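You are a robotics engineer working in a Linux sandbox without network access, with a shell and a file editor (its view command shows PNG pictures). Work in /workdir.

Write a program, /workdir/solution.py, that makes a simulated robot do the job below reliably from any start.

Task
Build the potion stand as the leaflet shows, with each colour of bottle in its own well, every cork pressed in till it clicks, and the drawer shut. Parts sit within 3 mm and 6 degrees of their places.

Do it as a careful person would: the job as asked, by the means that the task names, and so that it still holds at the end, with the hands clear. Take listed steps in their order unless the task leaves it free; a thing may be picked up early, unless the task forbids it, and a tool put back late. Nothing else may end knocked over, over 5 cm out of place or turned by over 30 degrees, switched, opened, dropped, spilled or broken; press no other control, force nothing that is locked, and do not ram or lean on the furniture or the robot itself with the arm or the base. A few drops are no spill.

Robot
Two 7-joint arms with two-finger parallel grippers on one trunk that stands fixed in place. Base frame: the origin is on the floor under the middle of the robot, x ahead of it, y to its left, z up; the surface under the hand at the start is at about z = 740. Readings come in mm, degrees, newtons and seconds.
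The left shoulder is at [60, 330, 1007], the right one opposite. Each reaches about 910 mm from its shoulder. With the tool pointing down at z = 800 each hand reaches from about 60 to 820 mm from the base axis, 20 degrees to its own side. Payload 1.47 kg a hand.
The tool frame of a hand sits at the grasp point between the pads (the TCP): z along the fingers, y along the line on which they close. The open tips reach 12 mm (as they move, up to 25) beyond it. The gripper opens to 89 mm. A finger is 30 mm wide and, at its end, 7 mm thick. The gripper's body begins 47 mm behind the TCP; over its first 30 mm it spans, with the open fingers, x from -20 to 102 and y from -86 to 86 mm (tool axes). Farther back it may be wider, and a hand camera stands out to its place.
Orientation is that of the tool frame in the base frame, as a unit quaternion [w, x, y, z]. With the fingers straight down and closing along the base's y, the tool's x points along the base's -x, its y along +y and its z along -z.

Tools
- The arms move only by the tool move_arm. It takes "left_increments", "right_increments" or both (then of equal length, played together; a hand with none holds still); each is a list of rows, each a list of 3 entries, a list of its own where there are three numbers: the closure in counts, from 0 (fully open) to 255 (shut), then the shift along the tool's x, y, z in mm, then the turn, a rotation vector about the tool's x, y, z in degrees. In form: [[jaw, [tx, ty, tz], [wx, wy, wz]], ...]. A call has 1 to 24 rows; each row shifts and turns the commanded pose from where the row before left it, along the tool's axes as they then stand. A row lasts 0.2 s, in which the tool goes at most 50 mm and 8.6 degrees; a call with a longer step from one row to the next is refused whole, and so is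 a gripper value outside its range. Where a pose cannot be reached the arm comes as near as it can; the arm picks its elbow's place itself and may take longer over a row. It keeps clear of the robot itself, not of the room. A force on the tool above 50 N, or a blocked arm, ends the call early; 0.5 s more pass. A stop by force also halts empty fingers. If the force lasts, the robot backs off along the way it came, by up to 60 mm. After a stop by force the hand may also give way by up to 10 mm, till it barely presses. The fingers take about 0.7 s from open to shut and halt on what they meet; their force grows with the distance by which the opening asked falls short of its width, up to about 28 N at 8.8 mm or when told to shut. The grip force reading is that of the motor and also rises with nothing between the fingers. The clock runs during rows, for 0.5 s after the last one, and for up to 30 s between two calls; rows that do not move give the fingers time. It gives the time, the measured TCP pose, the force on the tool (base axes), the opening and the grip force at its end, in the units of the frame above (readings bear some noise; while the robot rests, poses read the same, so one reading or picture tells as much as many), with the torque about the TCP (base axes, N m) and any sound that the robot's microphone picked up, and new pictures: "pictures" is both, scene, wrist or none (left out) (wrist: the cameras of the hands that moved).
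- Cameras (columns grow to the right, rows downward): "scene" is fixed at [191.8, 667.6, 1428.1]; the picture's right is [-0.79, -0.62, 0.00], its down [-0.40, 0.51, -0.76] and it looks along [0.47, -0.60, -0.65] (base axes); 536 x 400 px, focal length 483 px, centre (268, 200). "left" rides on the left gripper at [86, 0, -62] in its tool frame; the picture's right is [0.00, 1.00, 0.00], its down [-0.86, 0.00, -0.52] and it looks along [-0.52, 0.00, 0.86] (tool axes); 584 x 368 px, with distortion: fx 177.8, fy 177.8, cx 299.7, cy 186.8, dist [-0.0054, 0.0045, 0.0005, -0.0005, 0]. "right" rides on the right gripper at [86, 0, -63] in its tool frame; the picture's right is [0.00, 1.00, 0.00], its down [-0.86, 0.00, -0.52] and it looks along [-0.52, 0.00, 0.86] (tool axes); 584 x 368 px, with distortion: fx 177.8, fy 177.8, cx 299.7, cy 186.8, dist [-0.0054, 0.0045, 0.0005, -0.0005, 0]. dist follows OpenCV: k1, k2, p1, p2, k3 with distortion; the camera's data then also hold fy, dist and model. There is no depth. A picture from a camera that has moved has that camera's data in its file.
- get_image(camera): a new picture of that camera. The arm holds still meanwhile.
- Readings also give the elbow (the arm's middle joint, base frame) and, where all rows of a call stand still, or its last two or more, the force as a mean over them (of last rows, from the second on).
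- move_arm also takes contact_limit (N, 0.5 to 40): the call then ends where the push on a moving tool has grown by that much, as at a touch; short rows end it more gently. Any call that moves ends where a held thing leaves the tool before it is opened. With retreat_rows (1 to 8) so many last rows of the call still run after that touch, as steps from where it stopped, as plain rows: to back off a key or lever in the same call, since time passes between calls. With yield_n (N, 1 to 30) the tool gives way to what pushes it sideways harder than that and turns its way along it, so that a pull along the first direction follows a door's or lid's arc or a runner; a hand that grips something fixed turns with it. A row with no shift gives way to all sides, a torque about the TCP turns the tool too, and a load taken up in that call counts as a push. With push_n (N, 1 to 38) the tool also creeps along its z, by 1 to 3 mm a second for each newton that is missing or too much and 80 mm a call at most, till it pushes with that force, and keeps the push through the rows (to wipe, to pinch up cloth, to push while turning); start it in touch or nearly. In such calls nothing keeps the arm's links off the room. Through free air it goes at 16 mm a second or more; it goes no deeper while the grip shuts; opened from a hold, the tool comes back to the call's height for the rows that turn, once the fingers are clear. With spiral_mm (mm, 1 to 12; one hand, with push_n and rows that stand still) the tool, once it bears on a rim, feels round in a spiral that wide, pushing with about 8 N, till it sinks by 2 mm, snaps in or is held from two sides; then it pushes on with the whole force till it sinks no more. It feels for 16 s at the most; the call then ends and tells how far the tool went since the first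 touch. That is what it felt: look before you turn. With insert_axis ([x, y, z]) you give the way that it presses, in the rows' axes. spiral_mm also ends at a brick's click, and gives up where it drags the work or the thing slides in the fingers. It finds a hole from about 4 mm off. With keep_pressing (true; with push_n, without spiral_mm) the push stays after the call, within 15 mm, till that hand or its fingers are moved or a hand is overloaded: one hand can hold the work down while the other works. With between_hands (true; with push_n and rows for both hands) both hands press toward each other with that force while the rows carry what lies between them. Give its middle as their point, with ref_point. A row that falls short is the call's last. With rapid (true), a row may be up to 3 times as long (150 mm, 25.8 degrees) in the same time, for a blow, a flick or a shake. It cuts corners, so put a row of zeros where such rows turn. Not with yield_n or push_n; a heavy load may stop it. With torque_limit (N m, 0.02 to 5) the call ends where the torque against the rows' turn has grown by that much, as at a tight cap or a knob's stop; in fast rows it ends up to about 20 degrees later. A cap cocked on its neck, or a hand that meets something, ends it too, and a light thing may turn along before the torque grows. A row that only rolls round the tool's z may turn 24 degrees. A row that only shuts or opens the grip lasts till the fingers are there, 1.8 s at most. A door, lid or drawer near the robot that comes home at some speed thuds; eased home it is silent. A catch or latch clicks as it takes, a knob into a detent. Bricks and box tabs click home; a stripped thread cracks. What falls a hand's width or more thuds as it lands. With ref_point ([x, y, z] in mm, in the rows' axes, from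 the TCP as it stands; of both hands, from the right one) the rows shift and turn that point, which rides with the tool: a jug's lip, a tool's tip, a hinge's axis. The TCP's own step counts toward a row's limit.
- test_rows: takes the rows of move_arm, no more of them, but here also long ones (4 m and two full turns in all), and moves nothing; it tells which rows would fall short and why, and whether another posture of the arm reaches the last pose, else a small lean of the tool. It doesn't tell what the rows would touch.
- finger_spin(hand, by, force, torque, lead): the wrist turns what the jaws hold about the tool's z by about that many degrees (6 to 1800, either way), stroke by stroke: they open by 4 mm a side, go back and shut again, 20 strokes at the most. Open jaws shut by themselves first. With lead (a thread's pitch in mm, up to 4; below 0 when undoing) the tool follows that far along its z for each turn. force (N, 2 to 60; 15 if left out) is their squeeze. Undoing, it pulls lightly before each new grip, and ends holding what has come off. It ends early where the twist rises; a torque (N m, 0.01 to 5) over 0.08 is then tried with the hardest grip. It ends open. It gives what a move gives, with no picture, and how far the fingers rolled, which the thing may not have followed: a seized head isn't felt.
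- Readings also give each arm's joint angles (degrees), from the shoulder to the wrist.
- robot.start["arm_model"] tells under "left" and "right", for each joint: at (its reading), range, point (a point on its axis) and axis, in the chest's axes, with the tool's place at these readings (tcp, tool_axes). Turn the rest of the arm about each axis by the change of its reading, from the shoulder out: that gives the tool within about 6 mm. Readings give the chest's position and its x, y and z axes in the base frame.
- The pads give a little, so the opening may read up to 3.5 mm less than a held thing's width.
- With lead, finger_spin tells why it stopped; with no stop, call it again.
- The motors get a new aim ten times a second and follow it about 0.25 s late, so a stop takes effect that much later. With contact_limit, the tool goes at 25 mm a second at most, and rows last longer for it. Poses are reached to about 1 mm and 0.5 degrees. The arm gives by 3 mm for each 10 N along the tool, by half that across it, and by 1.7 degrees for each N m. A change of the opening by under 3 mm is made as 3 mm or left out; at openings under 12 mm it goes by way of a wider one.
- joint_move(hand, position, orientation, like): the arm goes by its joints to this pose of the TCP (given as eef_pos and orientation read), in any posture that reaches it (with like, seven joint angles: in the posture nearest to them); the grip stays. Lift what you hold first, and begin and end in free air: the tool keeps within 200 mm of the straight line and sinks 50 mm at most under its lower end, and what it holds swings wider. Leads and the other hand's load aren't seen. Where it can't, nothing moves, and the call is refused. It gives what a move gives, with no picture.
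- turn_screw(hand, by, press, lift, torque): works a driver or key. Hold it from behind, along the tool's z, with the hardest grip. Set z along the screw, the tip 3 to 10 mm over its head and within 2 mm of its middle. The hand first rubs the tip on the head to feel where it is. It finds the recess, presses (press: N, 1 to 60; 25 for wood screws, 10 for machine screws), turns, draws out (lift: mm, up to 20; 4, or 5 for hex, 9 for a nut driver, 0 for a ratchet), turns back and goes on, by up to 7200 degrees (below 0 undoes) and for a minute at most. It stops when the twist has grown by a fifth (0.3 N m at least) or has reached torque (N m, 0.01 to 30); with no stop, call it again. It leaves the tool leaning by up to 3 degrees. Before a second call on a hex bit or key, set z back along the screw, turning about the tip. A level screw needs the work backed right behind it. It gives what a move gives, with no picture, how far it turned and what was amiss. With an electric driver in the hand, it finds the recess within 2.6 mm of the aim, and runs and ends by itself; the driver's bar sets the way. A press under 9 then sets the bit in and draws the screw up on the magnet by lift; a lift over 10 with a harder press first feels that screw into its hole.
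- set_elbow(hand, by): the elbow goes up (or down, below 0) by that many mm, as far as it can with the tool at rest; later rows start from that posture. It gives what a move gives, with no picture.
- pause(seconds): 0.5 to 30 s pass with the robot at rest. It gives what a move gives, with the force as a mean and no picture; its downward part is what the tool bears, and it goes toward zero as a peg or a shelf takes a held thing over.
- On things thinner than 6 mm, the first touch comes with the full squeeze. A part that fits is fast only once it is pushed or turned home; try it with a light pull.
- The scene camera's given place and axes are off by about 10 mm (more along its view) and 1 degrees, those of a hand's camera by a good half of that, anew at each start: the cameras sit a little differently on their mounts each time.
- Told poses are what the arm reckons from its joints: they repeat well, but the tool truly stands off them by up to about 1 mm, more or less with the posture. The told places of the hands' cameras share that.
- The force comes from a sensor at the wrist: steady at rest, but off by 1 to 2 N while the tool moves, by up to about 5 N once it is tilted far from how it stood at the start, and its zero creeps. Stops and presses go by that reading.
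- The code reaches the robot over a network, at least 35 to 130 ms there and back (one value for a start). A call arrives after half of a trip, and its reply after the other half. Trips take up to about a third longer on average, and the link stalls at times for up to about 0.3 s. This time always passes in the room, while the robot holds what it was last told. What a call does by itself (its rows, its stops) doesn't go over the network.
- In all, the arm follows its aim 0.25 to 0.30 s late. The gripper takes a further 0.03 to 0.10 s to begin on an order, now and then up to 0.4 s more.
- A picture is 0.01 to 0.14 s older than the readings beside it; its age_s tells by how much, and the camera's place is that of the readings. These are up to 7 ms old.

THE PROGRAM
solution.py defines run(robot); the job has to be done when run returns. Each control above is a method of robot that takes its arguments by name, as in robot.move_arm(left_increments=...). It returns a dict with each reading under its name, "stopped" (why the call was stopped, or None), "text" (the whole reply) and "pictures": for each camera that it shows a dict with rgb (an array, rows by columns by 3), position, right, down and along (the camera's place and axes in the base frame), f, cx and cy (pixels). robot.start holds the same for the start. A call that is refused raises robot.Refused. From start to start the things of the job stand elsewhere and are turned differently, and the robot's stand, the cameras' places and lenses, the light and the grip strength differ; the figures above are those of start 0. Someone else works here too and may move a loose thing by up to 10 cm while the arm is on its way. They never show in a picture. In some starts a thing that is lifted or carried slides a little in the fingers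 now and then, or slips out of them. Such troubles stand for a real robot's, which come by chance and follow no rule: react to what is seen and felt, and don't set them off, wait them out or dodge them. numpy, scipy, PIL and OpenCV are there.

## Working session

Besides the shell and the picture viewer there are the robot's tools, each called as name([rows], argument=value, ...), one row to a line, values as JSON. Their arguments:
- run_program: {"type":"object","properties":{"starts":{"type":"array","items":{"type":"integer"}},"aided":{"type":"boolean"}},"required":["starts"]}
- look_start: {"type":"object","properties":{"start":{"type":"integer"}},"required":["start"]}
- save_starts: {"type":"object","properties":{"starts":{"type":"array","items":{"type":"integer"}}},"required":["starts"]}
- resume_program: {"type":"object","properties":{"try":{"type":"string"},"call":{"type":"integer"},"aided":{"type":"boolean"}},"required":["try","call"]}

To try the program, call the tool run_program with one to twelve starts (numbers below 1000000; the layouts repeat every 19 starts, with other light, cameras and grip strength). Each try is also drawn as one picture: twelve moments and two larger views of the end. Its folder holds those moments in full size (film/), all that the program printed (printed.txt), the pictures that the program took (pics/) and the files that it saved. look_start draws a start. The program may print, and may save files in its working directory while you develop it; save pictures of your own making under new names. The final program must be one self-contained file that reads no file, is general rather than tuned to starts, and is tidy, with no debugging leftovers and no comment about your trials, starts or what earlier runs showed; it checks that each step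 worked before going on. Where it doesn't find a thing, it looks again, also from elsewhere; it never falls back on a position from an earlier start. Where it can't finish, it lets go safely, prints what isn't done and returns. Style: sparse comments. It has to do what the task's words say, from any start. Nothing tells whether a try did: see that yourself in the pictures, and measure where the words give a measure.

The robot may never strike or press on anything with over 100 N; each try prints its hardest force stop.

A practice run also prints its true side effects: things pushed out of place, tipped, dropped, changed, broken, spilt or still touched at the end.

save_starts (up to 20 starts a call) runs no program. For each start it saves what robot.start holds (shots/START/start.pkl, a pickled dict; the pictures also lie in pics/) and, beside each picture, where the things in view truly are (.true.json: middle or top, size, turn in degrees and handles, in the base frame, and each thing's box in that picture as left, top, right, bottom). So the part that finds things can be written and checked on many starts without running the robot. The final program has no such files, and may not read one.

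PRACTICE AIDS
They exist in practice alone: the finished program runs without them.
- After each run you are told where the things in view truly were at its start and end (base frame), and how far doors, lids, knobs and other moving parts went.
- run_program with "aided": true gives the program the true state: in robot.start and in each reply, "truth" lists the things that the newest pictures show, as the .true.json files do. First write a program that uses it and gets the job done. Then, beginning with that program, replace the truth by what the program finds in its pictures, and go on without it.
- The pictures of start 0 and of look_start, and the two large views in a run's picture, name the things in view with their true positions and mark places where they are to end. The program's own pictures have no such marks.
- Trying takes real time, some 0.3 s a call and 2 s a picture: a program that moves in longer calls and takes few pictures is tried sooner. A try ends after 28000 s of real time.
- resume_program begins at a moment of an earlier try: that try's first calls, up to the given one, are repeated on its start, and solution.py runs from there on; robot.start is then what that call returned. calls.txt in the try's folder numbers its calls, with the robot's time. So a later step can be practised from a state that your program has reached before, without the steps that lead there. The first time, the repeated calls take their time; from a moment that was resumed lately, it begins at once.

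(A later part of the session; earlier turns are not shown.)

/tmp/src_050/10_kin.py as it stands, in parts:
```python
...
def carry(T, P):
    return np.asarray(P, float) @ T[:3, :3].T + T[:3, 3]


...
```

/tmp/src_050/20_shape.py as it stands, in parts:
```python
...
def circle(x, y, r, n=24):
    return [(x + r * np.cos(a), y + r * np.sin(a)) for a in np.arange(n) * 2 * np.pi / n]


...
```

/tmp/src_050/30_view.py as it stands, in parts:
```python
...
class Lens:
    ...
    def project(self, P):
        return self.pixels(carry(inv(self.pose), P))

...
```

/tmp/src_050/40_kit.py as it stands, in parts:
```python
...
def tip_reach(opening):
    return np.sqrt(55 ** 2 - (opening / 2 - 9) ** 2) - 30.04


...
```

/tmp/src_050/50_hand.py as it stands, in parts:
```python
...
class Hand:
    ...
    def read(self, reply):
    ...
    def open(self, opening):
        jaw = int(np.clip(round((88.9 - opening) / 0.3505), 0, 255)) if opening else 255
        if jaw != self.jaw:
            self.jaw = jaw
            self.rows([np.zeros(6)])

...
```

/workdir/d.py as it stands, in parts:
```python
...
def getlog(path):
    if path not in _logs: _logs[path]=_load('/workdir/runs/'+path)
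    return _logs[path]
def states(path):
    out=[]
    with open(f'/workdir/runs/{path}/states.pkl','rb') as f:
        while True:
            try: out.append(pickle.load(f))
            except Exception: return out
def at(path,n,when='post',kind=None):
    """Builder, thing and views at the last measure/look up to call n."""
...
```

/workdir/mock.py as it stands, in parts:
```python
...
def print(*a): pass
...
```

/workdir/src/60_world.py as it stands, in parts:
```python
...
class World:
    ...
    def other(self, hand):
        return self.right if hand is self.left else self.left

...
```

run_program(starts=[128,132,134,136,131,135])

```text
start 128: the program ran to its end; ended at 832 s after 705 calls; force stops 11, the hardest at 50 N; side effects: none; picture: runs/056_start128/film.png
truly, at the start (base frame, mm): potion stand base middle [601.0, 87.0, 757.0], turned -88.0 degrees; stepped side middle [627.0, 223.0, 830.0], turned 2.0 degrees; stepped side middle [635.0, -47.0, 830.0], turned 2.0 degrees; three-well shelf middle [464.0, -177.0, 760.0], turned -88.0 degrees; two-well shelf middle [539.0, -175.0, 760.0], turned -88.0 degrees; potions sign middle [689.0, -165.0, 766.0], turned -88.0 degrees; herb drawer middle [774.0, -177.0, 762.0], turned -14.0 degrees; potion bottle middle [527.0, 211.0, 769.0], turned -136.0 degrees; potion bottle middle [367.0, 356.0, 751.0], turned -85.0 degrees; potion bottle middle [665.0, 389.0, 769.0], turned -106.0 degrees; potion bottle middle [604.0, 340.0, 769.0], turned 59.0 degrees; potion bottle middle [691.0, 283.0, 769.0], turned 78.0 degrees; cork middle [464.0, 414.0, 753.0], turned -12.0 degrees; cork middle [672.0, 345.0, 753.0], turned -151.0 degrees; cork middle [556.0, 421.0, 753.0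], turned 10.0 degrees; cork middle [640.0, 247.0, 753.0], turned 8.0 degrees
truly, at the end (base frame, mm): potion stand base middle [601.0, 87.0, 757.0], turned -88.0 degrees; stepped side middle [627.0, 223.0, 830.0], turned 2.0 degrees; stepped side middle [635.0, -47.0, 830.0], turned 2.0 degrees; three-well shelf middle [464.0, -177.0, 760.0], turned -88.0 degrees; two-well shelf middle [539.0, -175.0, 760.0], turned -88.0 degrees; potions sign middle [485.0, -20.0, 747.0], turned -116.0 degrees; herb drawer middle [774.0, -177.0, 762.0], turned -14.0 degrees; potion bottle middle [527.0, 211.0, 769.0], turned -136.0 degrees; potion bottle middle [367.0, 356.0, 751.0], turned -85.0 degrees; potion bottle middle [665.0, 389.0, 769.0], turned -106.0 degrees; potion bottle middle [604.0, 340.0, 769.0], turned 59.0 degrees; potion bottle middle [691.0, 283.0, 769.0], turned 78.0 degrees; cork middle [466.0, 414.0, 754.0], turned 12.0 degrees; cork middle [672.0, 344.0, 754.0], turned -75.0 degrees; cork middle [556.0, 422.0, 754.0], turned 63.0 degrees; cork middle [641.0, 248.0, 754.0], turned 56.0 degrees
[705 832s] Not in place: left side, right side, three-well shelf, two-well shelf, sign, drawer, yellow bottle, pink bottle, green bottle, red bottle, blue bottle, cork of the yellow bottle, cork of the pink bottle, cork of the green bottle, cork of the red bottle, cork of the blue bottle
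[705 832s] real time 1187.35 cpu 64.47

start 132: the program ran to its end; ended at 793 s after 663 calls; force stops 11, the hardest at 52 N; side effects: none; picture: runs/056_start132/film.png
truly, at the start (base frame, mm): potion stand base middle [509.0, -87.0, 757.0], turned -88.0 degrees; stepped side middle [534.0, 49.0, 830.0], turned 2.0 degrees; stepped side middle [545.0, -220.0, 830.0], turned 2.0 degrees; three-well shelf middle [375.0, -352.0, 760.0], turned -88.0 degrees; two-well shelf middle [450.0, -349.0, 760.0], turned -88.0 degrees; potions sign middle [599.0, -338.0, 766.0], turned -88.0 degrees; herb drawer middle [529.0, -402.0, 762.0], turned -87.0 degrees; potion bottle middle [519.0, 233.0, 769.0], turned 72.0 degrees; potion bottle middle [337.0, 115.0, 769.0], turned 161.0 degrees; potion bottle middle [323.0, 244.0, 769.0], turned -64.0 degrees; potion bottle middle [410.0, 67.0, 769.0], turned -168.0 degrees; potion bottle middle [458.0, 188.0, 769.0], turned -126.0 degrees; cork middle [382.0, 162.0, 753.0], turned 84.0 degrees; cork middle [547.0, 110.0, 753.0], turned 110.0 degrees; cork middle [315.0, 174.0, 753.0], turned 1.0 degrees; cork middle [509.0, 195.0, 753.0], turned 46.0 degrees
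truly, at the end (base frame, mm): potion stand base middle [510.0, -87.0, 757.0], turned -88.0 degrees; stepped side middle [534.0, 49.0, 830.0], turned 2.0 degrees; stepped side middle [545.0, -220.0, 830.0], turned 2.0 degrees; three-well shelf middle [375.0, -354.0, 760.0], turned -88.0 degrees; two-well shelf middle [450.0, -349.0, 760.0], turned -88.0 degrees; potions sign middle [386.0, -200.0, 747.0], turned -137.0 degrees; herb drawer middle [529.0, -402.0, 762.0], turned -87.0 degrees; potion bottle middle [519.0, 233.0, 769.0], turned 72.0 degrees; potion bottle middle [338.0, 115.0, 769.0], turned 161.0 degrees; potion bottle middle [324.0, 244.0, 769.0], turned -64.0 degrees; potion bottle middle [411.0, 67.0, 769.0], turned -168.0 degrees; potion bottle middle [458.0, 187.0, 769.0], turned -126.0 degrees; cork middle [380.0, 162.0, 754.0], turned 174.0 degrees; cork middle [546.0, 110.0, 754.0], turned -160.0 degrees; cork middle [315.0, 175.0, 754.0], turned 91.0 degrees; cork middle [508.0, 195.0, 754.0], turned 136.0 degrees
[663 793s] Not in place: left side, right side, three-well shelf, two-well shelf, sign, drawer, yellow bottle, pink bottle, green bottle, red bottle, blue bottle, cork of the yellow bottle, cork of the pink bottle, cork of the green bottle, cork of the red bottle, cork of the blue bottle
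[663 793s] real time 1107.56 cpu 78.64

start 134: the program ran to its end; ended at 752 s after 644 calls; force stops 12, the hardest at 52 N; side effects: none; picture: runs/056_start134/film.png
truly, at the start (base frame, mm): potion stand base middle [578.0, -104.0, 757.0], turned -88.0 degrees; stepped side middle [603.0, 32.0, 830.0], turned 2.0 degrees; stepped side middle [612.0, -238.0, 830.0], turned 2.0 degrees; three-well shelf middle [442.0, -369.0, 760.0], turned -88.0 degrees; two-well shelf middle [517.0, -366.0, 760.0], turned -88.0 degrees; potions sign middle [667.0, -356.0, 766.0], turned -88.0 degrees; herb drawer middle [592.0, -358.0, 762.0], turned -88.0 degrees; potion bottle middle [643.0, 208.0, 769.0], turned 179.0 degrees; potion bottle middle [538.0, 78.0, 769.0], turned -100.0 degrees; potion bottle middle [375.0, 215.0, 769.0], turned 54.0 degrees; potion bottle middle [550.0, 239.0, 769.0], turned 75.0 degrees; potion bottle middle [389.0, 54.0, 769.0], turned -112.0 degrees; cork middle [448.0, 163.0, 753.0], turned 129.0 degrees; cork middle [479.0, 3.0, 753.0], turned -4.0 degrees; cork middle [354.0, 263.0, 747.0], turned -66.0 degrees; cork middle [501.0, 136.0, 753.0], turned 77.0 degrees
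truly, at the end (base frame, mm): potion stand base middle [578.0, -104.0, 757.0], turned -88.0 degrees; stepped side middle [603.0, 32.0, 830.0], turned 2.0 degrees; stepped side middle [612.0, -238.0, 830.0], turned 2.0 degrees; three-well shelf middle [441.0, -371.0, 760.0], turned -87.0 degrees; two-well shelf middle [517.0, -366.0, 760.0], turned -88.0 degrees; potions sign middle [462.0, -219.0, 747.0], turned -123.0 degrees; herb drawer middle [592.0, -358.0, 762.0], turned -88.0 degrees; potion bottle middle [643.0, 208.0, 769.0], turned 179.0 degrees; potion bottle middle [538.0, 78.0, 769.0], turned -100.0 degrees; potion bottle middle [550.0, 239.0, 769.0], turned 75.0 degrees; potion bottle middle [389.0, 54.0, 769.0], turned -112.0 degrees; cork middle [450.0, 164.0, 754.0], turned 39.0 degrees; cork middle [479.0, 5.0, 754.0], turned 86.0 degrees; cork middle [502.0, 136.0, 754.0], turned -13.0 degrees; cork middle [439.0, -75.0, 754.0], turned 95.0 degrees
[644 752s] Not in place: left side, right side, three-well shelf, two-well shelf, sign, drawer, yellow bottle, pink bottle, green bottle, red bottle, blue bottle, cork of the yellow bottle, cork of the pink bottle, cork of the green bottle, cork of the red bottle, cork of the blue bottle
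[644 752s] real time 1103.72 cpu 84.01

start 136: the program ran to its end; ended at 773 s after 638 calls; force stops 5, the hardest at 50 N; side effects: none; picture: runs/056_start136/film.png
truly, at the start (base frame, mm): potion stand base middle [508.0, 25.0, 757.0], turned -94.0 degrees; stepped side middle [548.0, 157.0, 830.0], turned -4.0 degrees; stepped side middle [527.0, -112.0, 830.0], turned -4.0 degrees; three-well shelf middle [343.0, -223.0, 760.0], turned -94.0 degrees; two-well shelf middle [417.0, -229.0, 760.0], turned -94.0 degrees; potions sign middle [567.0, -235.0, 766.0], turned -94.0 degrees; herb drawer middle [493.0, -230.0, 762.0], turned -94.0 degrees; potion bottle middle [469.0, 424.0, 751.0], turned -7.0 degrees; potion bottle middle [454.0, 281.0, 769.0], turned 134.0 degrees; potion bottle middle [597.0, 217.0, 769.0], turned -163.0 degrees; potion bottle middle [388.0, 377.0, 769.0], turned 135.0 degrees; potion bottle middle [477.0, 216.0, 769.0], turned -43.0 degrees; cork middle [424.0, 191.0, 753.0], turned -2.0 degrees; cork middle [338.0, 297.0, 753.0], turned 16.0 degrees; cork middle [378.0, 317.0, 753.0], turned 90.0 degrees; cork middle [595.0, 355.0, 753.0], turned -42.0 degrees
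truly, at the end (base frame, mm): potion stand base middle [508.0, 25.0, 757.0], turned -94.0 degrees; stepped side middle [548.0, 157.0, 830.0], turned -4.0 degrees; stepped side middle [527.0, -112.0, 830.0], turned -4.0 degrees; three-well shelf middle [350.0, -228.0, 760.0], turned -90.0 degrees; two-well shelf middle [417.0, -229.0, 760.0], turned -94.0 degrees; potions sign middle [375.0, -77.0, 747.0], turned -139.0 degrees; herb drawer middle [493.0, -230.0, 762.0], turned -94.0 degrees; potion bottle middle [469.0, 424.0, 751.0], turned -7.0 degrees; potion bottle middle [454.0, 281.0, 769.0], turned 134.0 degrees; potion bottle middle [597.0, 217.0, 769.0], turned -163.0 degrees; potion bottle middle [388.0, 377.0, 769.0], turned 135.0 degrees; potion bottle middle [477.0, 216.0, 769.0], turned -43.0 degrees; cork middle [424.0, 191.0, 754.0], turned -2.0 degrees; cork middle [338.0, 297.0, 754.0], turned 17.0 degrees; cork middle [378.0, 317.0, 754.0], turned 90.0 degrees; cork middle [595.0, 355.0, 754.0], turned -42.0 degrees
[638 773s] Not in place: left side, right side, three-well shelf, two-well shelf, sign, drawer, yellow bottle, pink bottle, green bottle, red bottle, blue bottle, cork of the yellow bottle, cork of the pink bottle, cork of the green bottle, cork of the red bottle, cork of the blue bottle
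[638 773s] real time 1103.96 cpu 72.59

start 131: the program ran to its end; ended at 245 s after 140 calls; force stops 0; side effects: none; picture: runs/056_start131/film.png
truly, at the start (base frame, mm): potion stand base middle [588.0, 52.0, 757.0], turned -90.0 degrees; stepped side middle [619.0, 187.0, 830.0], turned 0.0 degrees; stepped side middle [617.0, -83.0, 830.0], turned 0.0 degrees; three-well shelf middle [441.0, -207.0, 760.0], turned -90.0 degrees; two-well shelf middle [516.0, -207.0, 760.0], turned -90.0 degrees; potions sign middle [666.0, -204.0, 766.0], turned -90.0 degrees; herb drawer middle [591.0, -203.0, 762.0], turned -90.0 degrees; potion bottle middle [533.0, 205.0, 769.0], turned 103.0 degrees; potion bottle middle [555.0, 384.0, 769.0], turned 32.0 degrees; potion bottle middle [708.0, 300.0, 769.0], turned 32.0 degrees; potion bottle middle [360.0, 396.0, 751.0], turned 99.0 degrees; potion bottle middle [350.0, 263.0, 751.0], turned 90.0 degrees; cork middle [498.0, 163.0, 753.0], turned 100.0 degrees; cork middle [668.0, 280.0, 753.0], turned 78.0 degrees; cork middle [654.0, 340.0, 753.0], turned -135.0 degrees; cork middle [404.0, 168.0, 753.0], turned -148.0 degrees
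truly, at the end (base frame, mm): potion stand base middle [588.0, 52.0, 757.0], turned -90.0 degrees; stepped side middle [619.0, 187.0, 830.0], turned 0.0 degrees; stepped side middle [617.0, -83.0, 830.0], turned 0.0 degrees; three-well shelf middle [441.0, -207.0, 760.0], turned -90.0 degrees; two-well shelf middle [516.0, -207.0, 760.0], turned -90.0 degrees; potions sign middle [480.0, -108.0, 766.0], turned -90.0 degrees; herb drawer middle [591.0, -203.0, 762.0], turned -90.0 degrees; potion bottle middle [533.0, 205.0, 769.0], turned 103.0 degrees; potion bottle middle [555.0, 384.0, 769.0], turned 32.0 degrees; potion bottle middle [708.0, 300.0, 769.0], turned 32.0 degrees; potion bottle middle [360.0, 396.0, 751.0], turned 99.0 degrees; potion bottle middle [350.0, 263.0, 751.0], turned 90.0 degrees; cork middle [500.0, 163.0, 754.0], turned 10.0 degrees; cork middle [669.0, 279.0, 754.0], turned -12.0 degrees; cork middle [653.0, 340.0, 754.0], turned 135.0 degrees; cork middle [404.0, 167.0, 754.0], turned -58.0 degrees
[121 210s] the right hand didn't get to its place (out of reach)
[140 244s] Not in place: left side, right side, three-well shelf, two-well shelf, sign, drawer, yellow bottle, pink bottle, green bottle, red bottle, blue bottle, cork of the yellow bottle, cork of the pink bottle, cork of the green bottle, cork of the red bottle, cork of the blue bottle
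[140 244s] real time 332.19 cpu 56.83

start 135: the program ran to its end; ended at 778 s after 642 calls; force stops 13, the hardest at 57 N; side effects: none; picture: runs/056_start135/film.png
truly, at the start (base frame, mm): potion stand base middle [480.0, -121.0, 757.0], turned -89.0 degrees; stepped side middle [506.0, 15.0, 830.0], turned 1.0 degrees; stepped side middle [513.0, -255.0, 830.0], turned 1.0 degrees; three-well shelf middle [341.0, -384.0, 760.0], turned -89.0 degrees; two-well shelf middle [416.0, -382.0, 760.0], turned -89.0 degrees; potions sign middle [566.0, -374.0, 766.0], turned -89.0 degrees; herb drawer middle [491.0, -375.0, 762.0], turned -89.0 degrees; potion bottle middle [397.0, 12.0, 769.0], turned 151.0 degrees; potion bottle middle [283.0, 161.0, 769.0], turned -64.0 degrees; potion bottle middle [247.0, 22.0, 751.0], turned -91.0 degrees; potion bottle middle [312.0, 267.0, 763.0], turned 169.0 degrees; potion bottle middle [284.0, 220.0, 769.0], turned -146.0 degrees; cork middle [413.0, 223.0, 753.0], turned -11.0 degrees; cork middle [501.0, 169.0, 753.0], turned 61.0 degrees; cork middle [366.0, 117.0, 753.0], turned -151.0 degrees; cork middle [589.0, 141.0, 753.0], turned 46.0 degrees
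truly, at the end (base frame, mm): potion stand base middle [482.0, -120.0, 757.0], turned -88.0 degrees; stepped side middle [507.0, 15.0, 830.0], turned 1.0 degrees; stepped side middle [513.0, -255.0, 830.0], turned 1.0 degrees; three-well shelf middle [341.0, -384.0, 760.0], turned -89.0 degrees; two-well shelf middle [416.0, -382.0, 760.0], turned -89.0 degrees; potions sign middle [355.0, -232.0, 747.0], turned -152.0 degrees; herb drawer middle [491.0, -375.0, 762.0], turned -89.0 degrees; potion bottle middle [397.0, 12.0, 769.0], turned 151.0 degrees; potion bottle middle [283.0, 161.0, 769.0], turned -64.0 degrees; potion bottle middle [247.0, 22.0, 751.0], turned -91.0 degrees; potion bottle middle [312.0, 267.0, 763.0], turned 169.0 degrees; potion bottle middle [284.0, 220.0, 769.0], turned -146.0 degrees; cork middle [413.0, 221.0, 754.0], turned -101.0 degrees; cork middle [502.0, 168.0, 754.0], turned -29.0 degrees; cork middle [367.0, 116.0, 754.0], turned -62.0 degrees; cork middle [590.0, 140.0, 754.0], turned -43.0 degrees
[642 778s] Not in place: left side, right side, three-well shelf, two-well shelf, sign, drawer, yellow bottle, pink bottle, green bottle, red bottle, blue bottle, cork of the yellow bottle, cork of the pink bottle, cork of the green bottle, cork of the red bottle, cork of the blue bottle
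[642 778s] real time 1088.65 cpu 82.13
```

```bash
cd /workdir && cat > t128.py <<'E'
import sys,glob,collections
rows=[]
for f in glob.glob(f'runs/{sys.argv[1]}_*/trace.txt'):
    for l in open(f):
        if ' TRY ' in l:
            t=l.split()[3:]; rows.append(t)
n=[i for i,x in enumerate(rows[0]) if x in('OK','MISS')][0]
def show(keys):
    g=collections.defaultdict(list)
    for t in rows: g[tuple(t[k] for k in keys)].append(t)
    for k in sorted(g): v=g[k]; print(k,'ok',sum(t[n]=='OK' for t in v),'/',len(v),'spikes',sum(t[-1]=='True' for t in v),'f0',round(sum(float(t[n+3]) for t in v)/len(v),1))
    print()
for ks in eval(sys.argv[2]): show(ks)
E
python t128.py 056 "[[0],[1],[2],[3],[0,1],[1,3],[1,2]]"; grep -h TRY runs/056_start128/trace.txt runs/056_start132/trace.txt | grep True | cut -c1-120 | head -24
```

```text
('0.7',) ok 44 / 56 spikes 4 f0 2.6
('2',) ok 45 / 58 spikes 7 f0 4.8
('3.5',) ok 47 / 55 spikes 22 f0 7.3

('0',) ok 81 / 81 spikes 24 f0 4.7
('25',) ok 55 / 88 spikes 9 f0 5.1

('3',) ok 65 / 85 spikes 22 f0 4.8
('None',) ok 71 / 84 spikes 11 f0 4.9

('28',) ok 34 / 49 spikes 16 f0 4.8
('37.7',) ok 44 / 60 spikes 6 f0 4.9
('40.2',) ok 58 / 60 spikes 11 f0 5.0

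('0.7', '0') ok 26 / 26 spikes 3 f0 2.5
('0.7', '25') ok 18 / 30 spikes 1 f0 2.6
('2', '0') ok 29 / 29 spikes 6 f0 4.6
('2', '25') ok 16 / 29 spikes 1 f0 5.0
('3.5', '0') ok 26 / 26 spikes 15 f0 6.9
('3.5', '25') ok 21 / 29 spikes 7 f0 7.7

('0', '28') ok 21 / 21 spikes 12 f0 4.7
('0', '37.7') ok 30 / 30 spikes 3 f0 4.6
('0', '40.2') ok 30 / 30 spikes 9 f0 4.7
('25', '28') ok 13 / 28 spikes 4 f0 4.8
('25', '37.7') ok 14 / 30 spikes 3 f0 5.1
('25', '40.2') ok 28 / 30 spikes 2 f0 5.3

('0', '3') ok 41 / 41 spikes 14 f0 4.6
('0', 'None') ok 40 / 40 spikes 10 f0 4.8
('25', '3') ok 24 / 44 spikes 8 f0 5.0
('25', 'None') ok 31 / 44 spikes 1 f0 5.1

[199 293s] TRY 0.7 0 None 28 OK before 0.76 2.1 closed 28.1 1.59 0.9 lifted 28.1 28.1 True
[256 352s] TRY 3.5 0 3 28 OK before 0.73 4.6 closed 28.4 1.11 1.7 lifted 28.4 28.4 True
[396 500s] TRY 2 0 3 28 OK before 0.76 2.7 closed 28.4 0.52 1.1 lifted 28.4 28.4 True
[505 615s] TRY 3.5 25 3 28 OK before 0.42 5.1 closed 28.4 0.59 0.3 lifted 28.4 28.4 True
[641 758s] TRY 3.5 0 3 37.7 OK before 0.67 5.6 closed 37.4 0.82 0.7 lifted 37.4 37.4 True
[165 266s] TRY 3.5 0 3 40.2 OK before 0.01 6.6 closed 38.8 0.5 0.6 lifted 38.8 38.8 True
[181 284s] TRY 3.5 25 3 40.2 OK before 0.04 6.8 closed 38.0 0.32 0.5 lifted 38.0 38.0 True
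[196 299s] TRY 3.5 0 3 28 OK before 0.36 7.7 closed 28.3 0.34 14.7 lifted 28.3 27.9 True
[280 387s] TRY 3.5 25 None 37.7 MISS before 0.32 8.6 closed 34.4 0.55 10.9 lifted 0.0 0.0 True
[422 530s] TRY 3.5 25 3 37.7 MISS before 0.38 7.9 closed 34.0 0.74 1.1 lifted 34.0 0.0 True
[484 602s] TRY 3.5 0 None 40.2 OK before 0.02 7.3 closed 38.8 0.44 1.4 lifted 38.8 38.8 True
[534 656s] TRY 3.5 0 None 28 OK before 0.55 9.9 closed 27.6 0.61 0.5 lifted 27.6 27.6 True
[550 672s] TRY 2 0 3 28 OK before 0.32 6.6 closed 27.9 0.52 1.1 lifted 27.9 27.9 True
[654 782s] TRY 3.5 25 3 28 OK before 0.4 9.0 closed 28.3 0.48 1.5 lifted 28.3 28.3 True
```

```bash
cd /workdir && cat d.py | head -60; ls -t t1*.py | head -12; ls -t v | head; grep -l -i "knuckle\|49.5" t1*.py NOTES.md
```

```text
"""All dev helpers in one namespace: exec(open('d.py').read())"""
exec(open('/workdir/dev.py').read())
exec(compile(open('/workdir/harness.py').read(),'harness.py','exec'))
import io,contextlib,os
def stock(path,fresh=False):
    path='/workdir/runs/'+path; c=path+'/stock.pkl'; b=Builder(Tape(None,path))
    if fresh or not os.path.exists(c):
        b.calibrate(); V=b.take_stock()
        pickle.dump(([(t.pose,t.lost) for t in b.things],[(h.mount.x,h.white) for h in b.hands]),open(c,'wb'))
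    P,H=pickle.load(open(c,'rb'))[-2:]
    for t,p in zip(b.things,P): t.pose,t.lost=p
    for h,p in zip(b.hands,H): h.mount.x,h.white=getattr(p[0],'x',p[0]),p[1]
    return b
def replay(path,upto=None,quiet=True):
    """Replays a run up to a call; returns the Builder and the views taken."""
    seen=[]; keep=[]
    o1,o2=World.look,Builder.__init__
    def look(s,h): v=o1(s,h); seen.append(v); v.n=s.robot.n; return v
    def init(s,r): keep.append(s); o2(s,r)
    World.look,Builder.__init__=look,init
    try:
        with contextlib.redirect_stdout(io.StringIO() if quiet else sys.stdout): _run(Tape(None,'/workdir/runs/'+path,upto))
    except (EndOfLog,Trouble) as e: print(e)
    World.look,Builder.__init__=o1,o2
    return keep[0],seen
_logs={}
def getlog(path):
    if path not in _logs: _logs[path]=_load('/workdir/runs/'+path)
    return _logs[path]
def states(path):
    out=[]
    with open(f'/workdir/runs/{path}/states.pkl','rb') as f:
        while True:
            try: out.append(pickle.load(f))
            except Exception: return out
def at(path,n,when='post',kind=None):
    """Builder, thing and views at the last measure/look up to call n."""
    S=[s for s in states(path) if s['n']<=n and kind in (None,s['kind'])][-1]; L=getlog(path); n=S['n']
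    class R: start=_unpack(L[0]); Refused=_Refused
    b=Builder(R); by={t.name:t for t in b.things}
    for t,(nm,p,l,pl) in zip(b.things,S[when]): t.pose,t.lost,t.placed,t.done=p,l,pl,pl
    for h,(p,q,o,m,ld,w),wh in zip(b.hands,S['hands'],S['white']):
        h.pose,h.aimed,h.q,h.opening,h.mount.x,h.width,h.white=p,p,q,o,m,w,wh
        if ld: h.load,h.grip=by[ld],inv(p)@by[ld].pose
    V=[]
    for k,w in zip((n-1,n),S['wob']) if S['kind']=='measure' else [(n,np.zeros(6))]:
        h=getattr(b,L[k][1]['camera'])
        v=View(_unpack(L[k][2])['pictures'][h.side],h.mount,joined(h.own_blockers(h.pose),grown(b.other(h).solid(),1))); v.white=h.white
        if when=='post': v.wobble.x=w
        V.append(v)
    return b,by.get(S['thing']),V
t128.py
t127.py
t126.py
t125.py
t124.py
t123.py
t122.py
t121.py
t120.py
t119.py
t118.py
t117.py
m.png
a.png
m2.png
m1.png
b.png
scene2.png
scene1.png
scene0.png
NOTES.md
```

```bash
cd /workdir; cat > t129.py <<'E'
exec(open('d.py').read())
import glob
best=[]
for d in sorted(glob.glob('runs/05[2-4]_*'))+sorted(glob.glob('runs/049_*')):
    run=d[5:]
    if not os.path.exists(d+'/states.pkl'): continue
    for S in states(run):
        if S['kind']!='look': continue
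        i=0 if S['thing']=='left' else 1
        me,ot=S['hands'][i],S['hands'][1-i]
        eye=carry(me[0],(86,0,-62)); along=me[0][:3,:3]@(-0.52,0,0.86)
        c=carry(ot[0],(0,0,-40)); v=eye-c; dist=np.linalg.norm(v)
        k=abs(ot[0][:3,0]@v/dist); look=-(v/dist)@along
        if dist<260 and look>0.6 and 20<ot[2]<50: best.append((k,dist,look,run,S['n'],ot[2],ot[0][:3,0]@v>0))
best.sort(reverse=True)
for b in best[:8]: print(b)
ims=[]
for k,dist,look,run,n,op,_ in best[:2]:
    b,_,V=at(run,n,kind='look'); v=V[0]; h=[h for h in b.hands if abs(h.opening-op)<1e-6][-1]
    side=getlog(run)[n][1]['camera']; h=b.other(getattr(b,side))
    z=4; im=cv2.resize(np.uint8(np.clip(v.image/v.image.max(),0,1)**0.6*255),None,fx=z,fy=z,interpolation=cv2.INTER_CUBIC)
    pts=[]
    for x in (0,):
      for y in range(-80,81,10):
        for back in range(0,101,10):
            p=v.project(carry(h.pose,(x,np.sign(y)*(h.opening/2+abs(y)),tip_reach(h.opening)-back)))
            if abs(y) in (10,20,30,40,50): cv2.circle(im,tuple(int((c+.5)*z) for c in p),3 if back%50 else 5,(255,0,0) if abs(y)!=50 else (0,255,0),-1); pts.append((p+.5)*z)
    pts=np.array(pts); x0,y0=np.maximum(pts.min(0)-40,0).astype(int); x1,y1=(pts.max(0)+40).astype(int)
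    ims.append(im[y0:y1,x0:x1])
H=max(i.shape[0] for i in ims)
cv2.imwrite('v/a.png',np.hstack([np.pad(i,((0,H-i.shape[0]),(0,0),(0,0))) for i in ims])[...,::-1])
E
OMP_NUM_THREADS=1 python t129.py
```

```text
 (0.9244128840553278, 149.81276590383865, 0.6248175997215135, '053_start133', 242, 37.8, False)
 (0.9181280017774052, 147.69867821100993, 0.6310276492411246, '054_start133', 253, 37.8, False)
 (0.9162771689977669, 148.37773142945898, 0.6217537635463797, '052_start133', 248, 37.8, False)
 (0.9047727621010648, 243.60060193204686, 0.805171765515814, '054_start132', 395, 30.0, True)
 (0.899967692581494, 259.4527917699499, 0.8621638835050397, '054_start136', 527, 30.0, True)
 (0.8993023521535467, 258.57041376427827, 0.8600806615389397, '054_start132', 391, 30.0, True)
 (0.8905771776307101, 159.08406129801082, 0.6918554110967323, '053_start133', 247, 37.8, False)
 (0.8853340155177019, 157.03657743384477, 0.6980336397356727, '054_start133', 258, 37.8, False)
```

View /workdir/v/a.png

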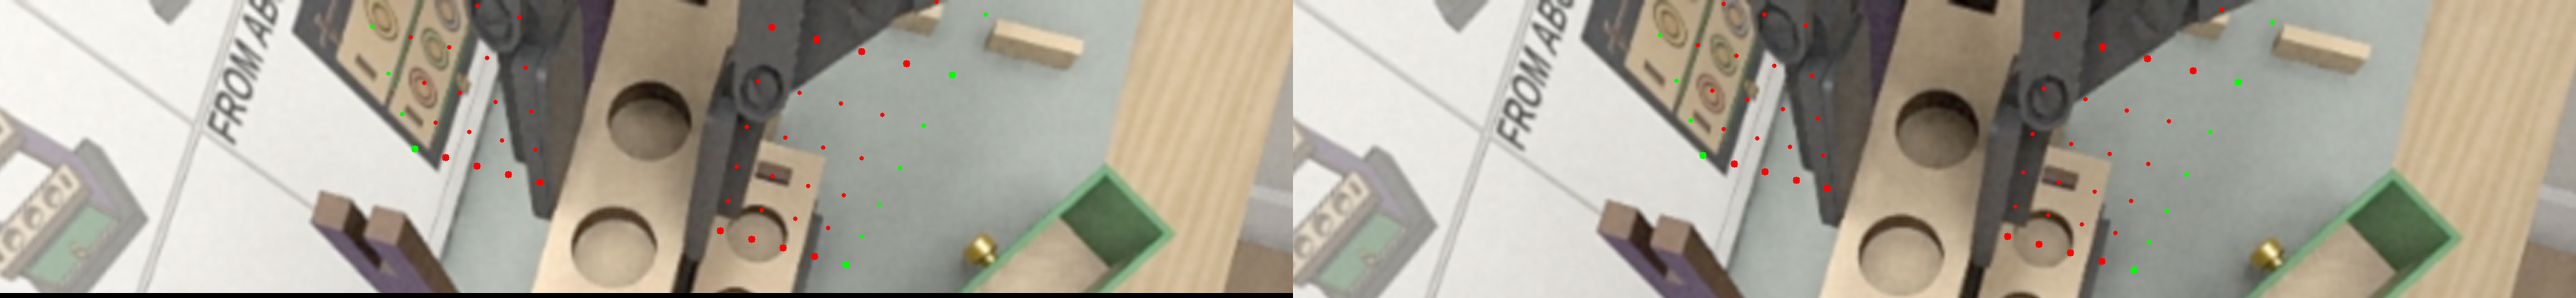

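```bash
cd /workdir && sed -i 's/in best\[:2\]:/in best[3:5]:/; s/z=4; im/z=7; im/; s/^for b in best\[:8\].*//' t129.py && OMP_NUM_THREADS=1 python t129.py
```

```text
(no output)
```

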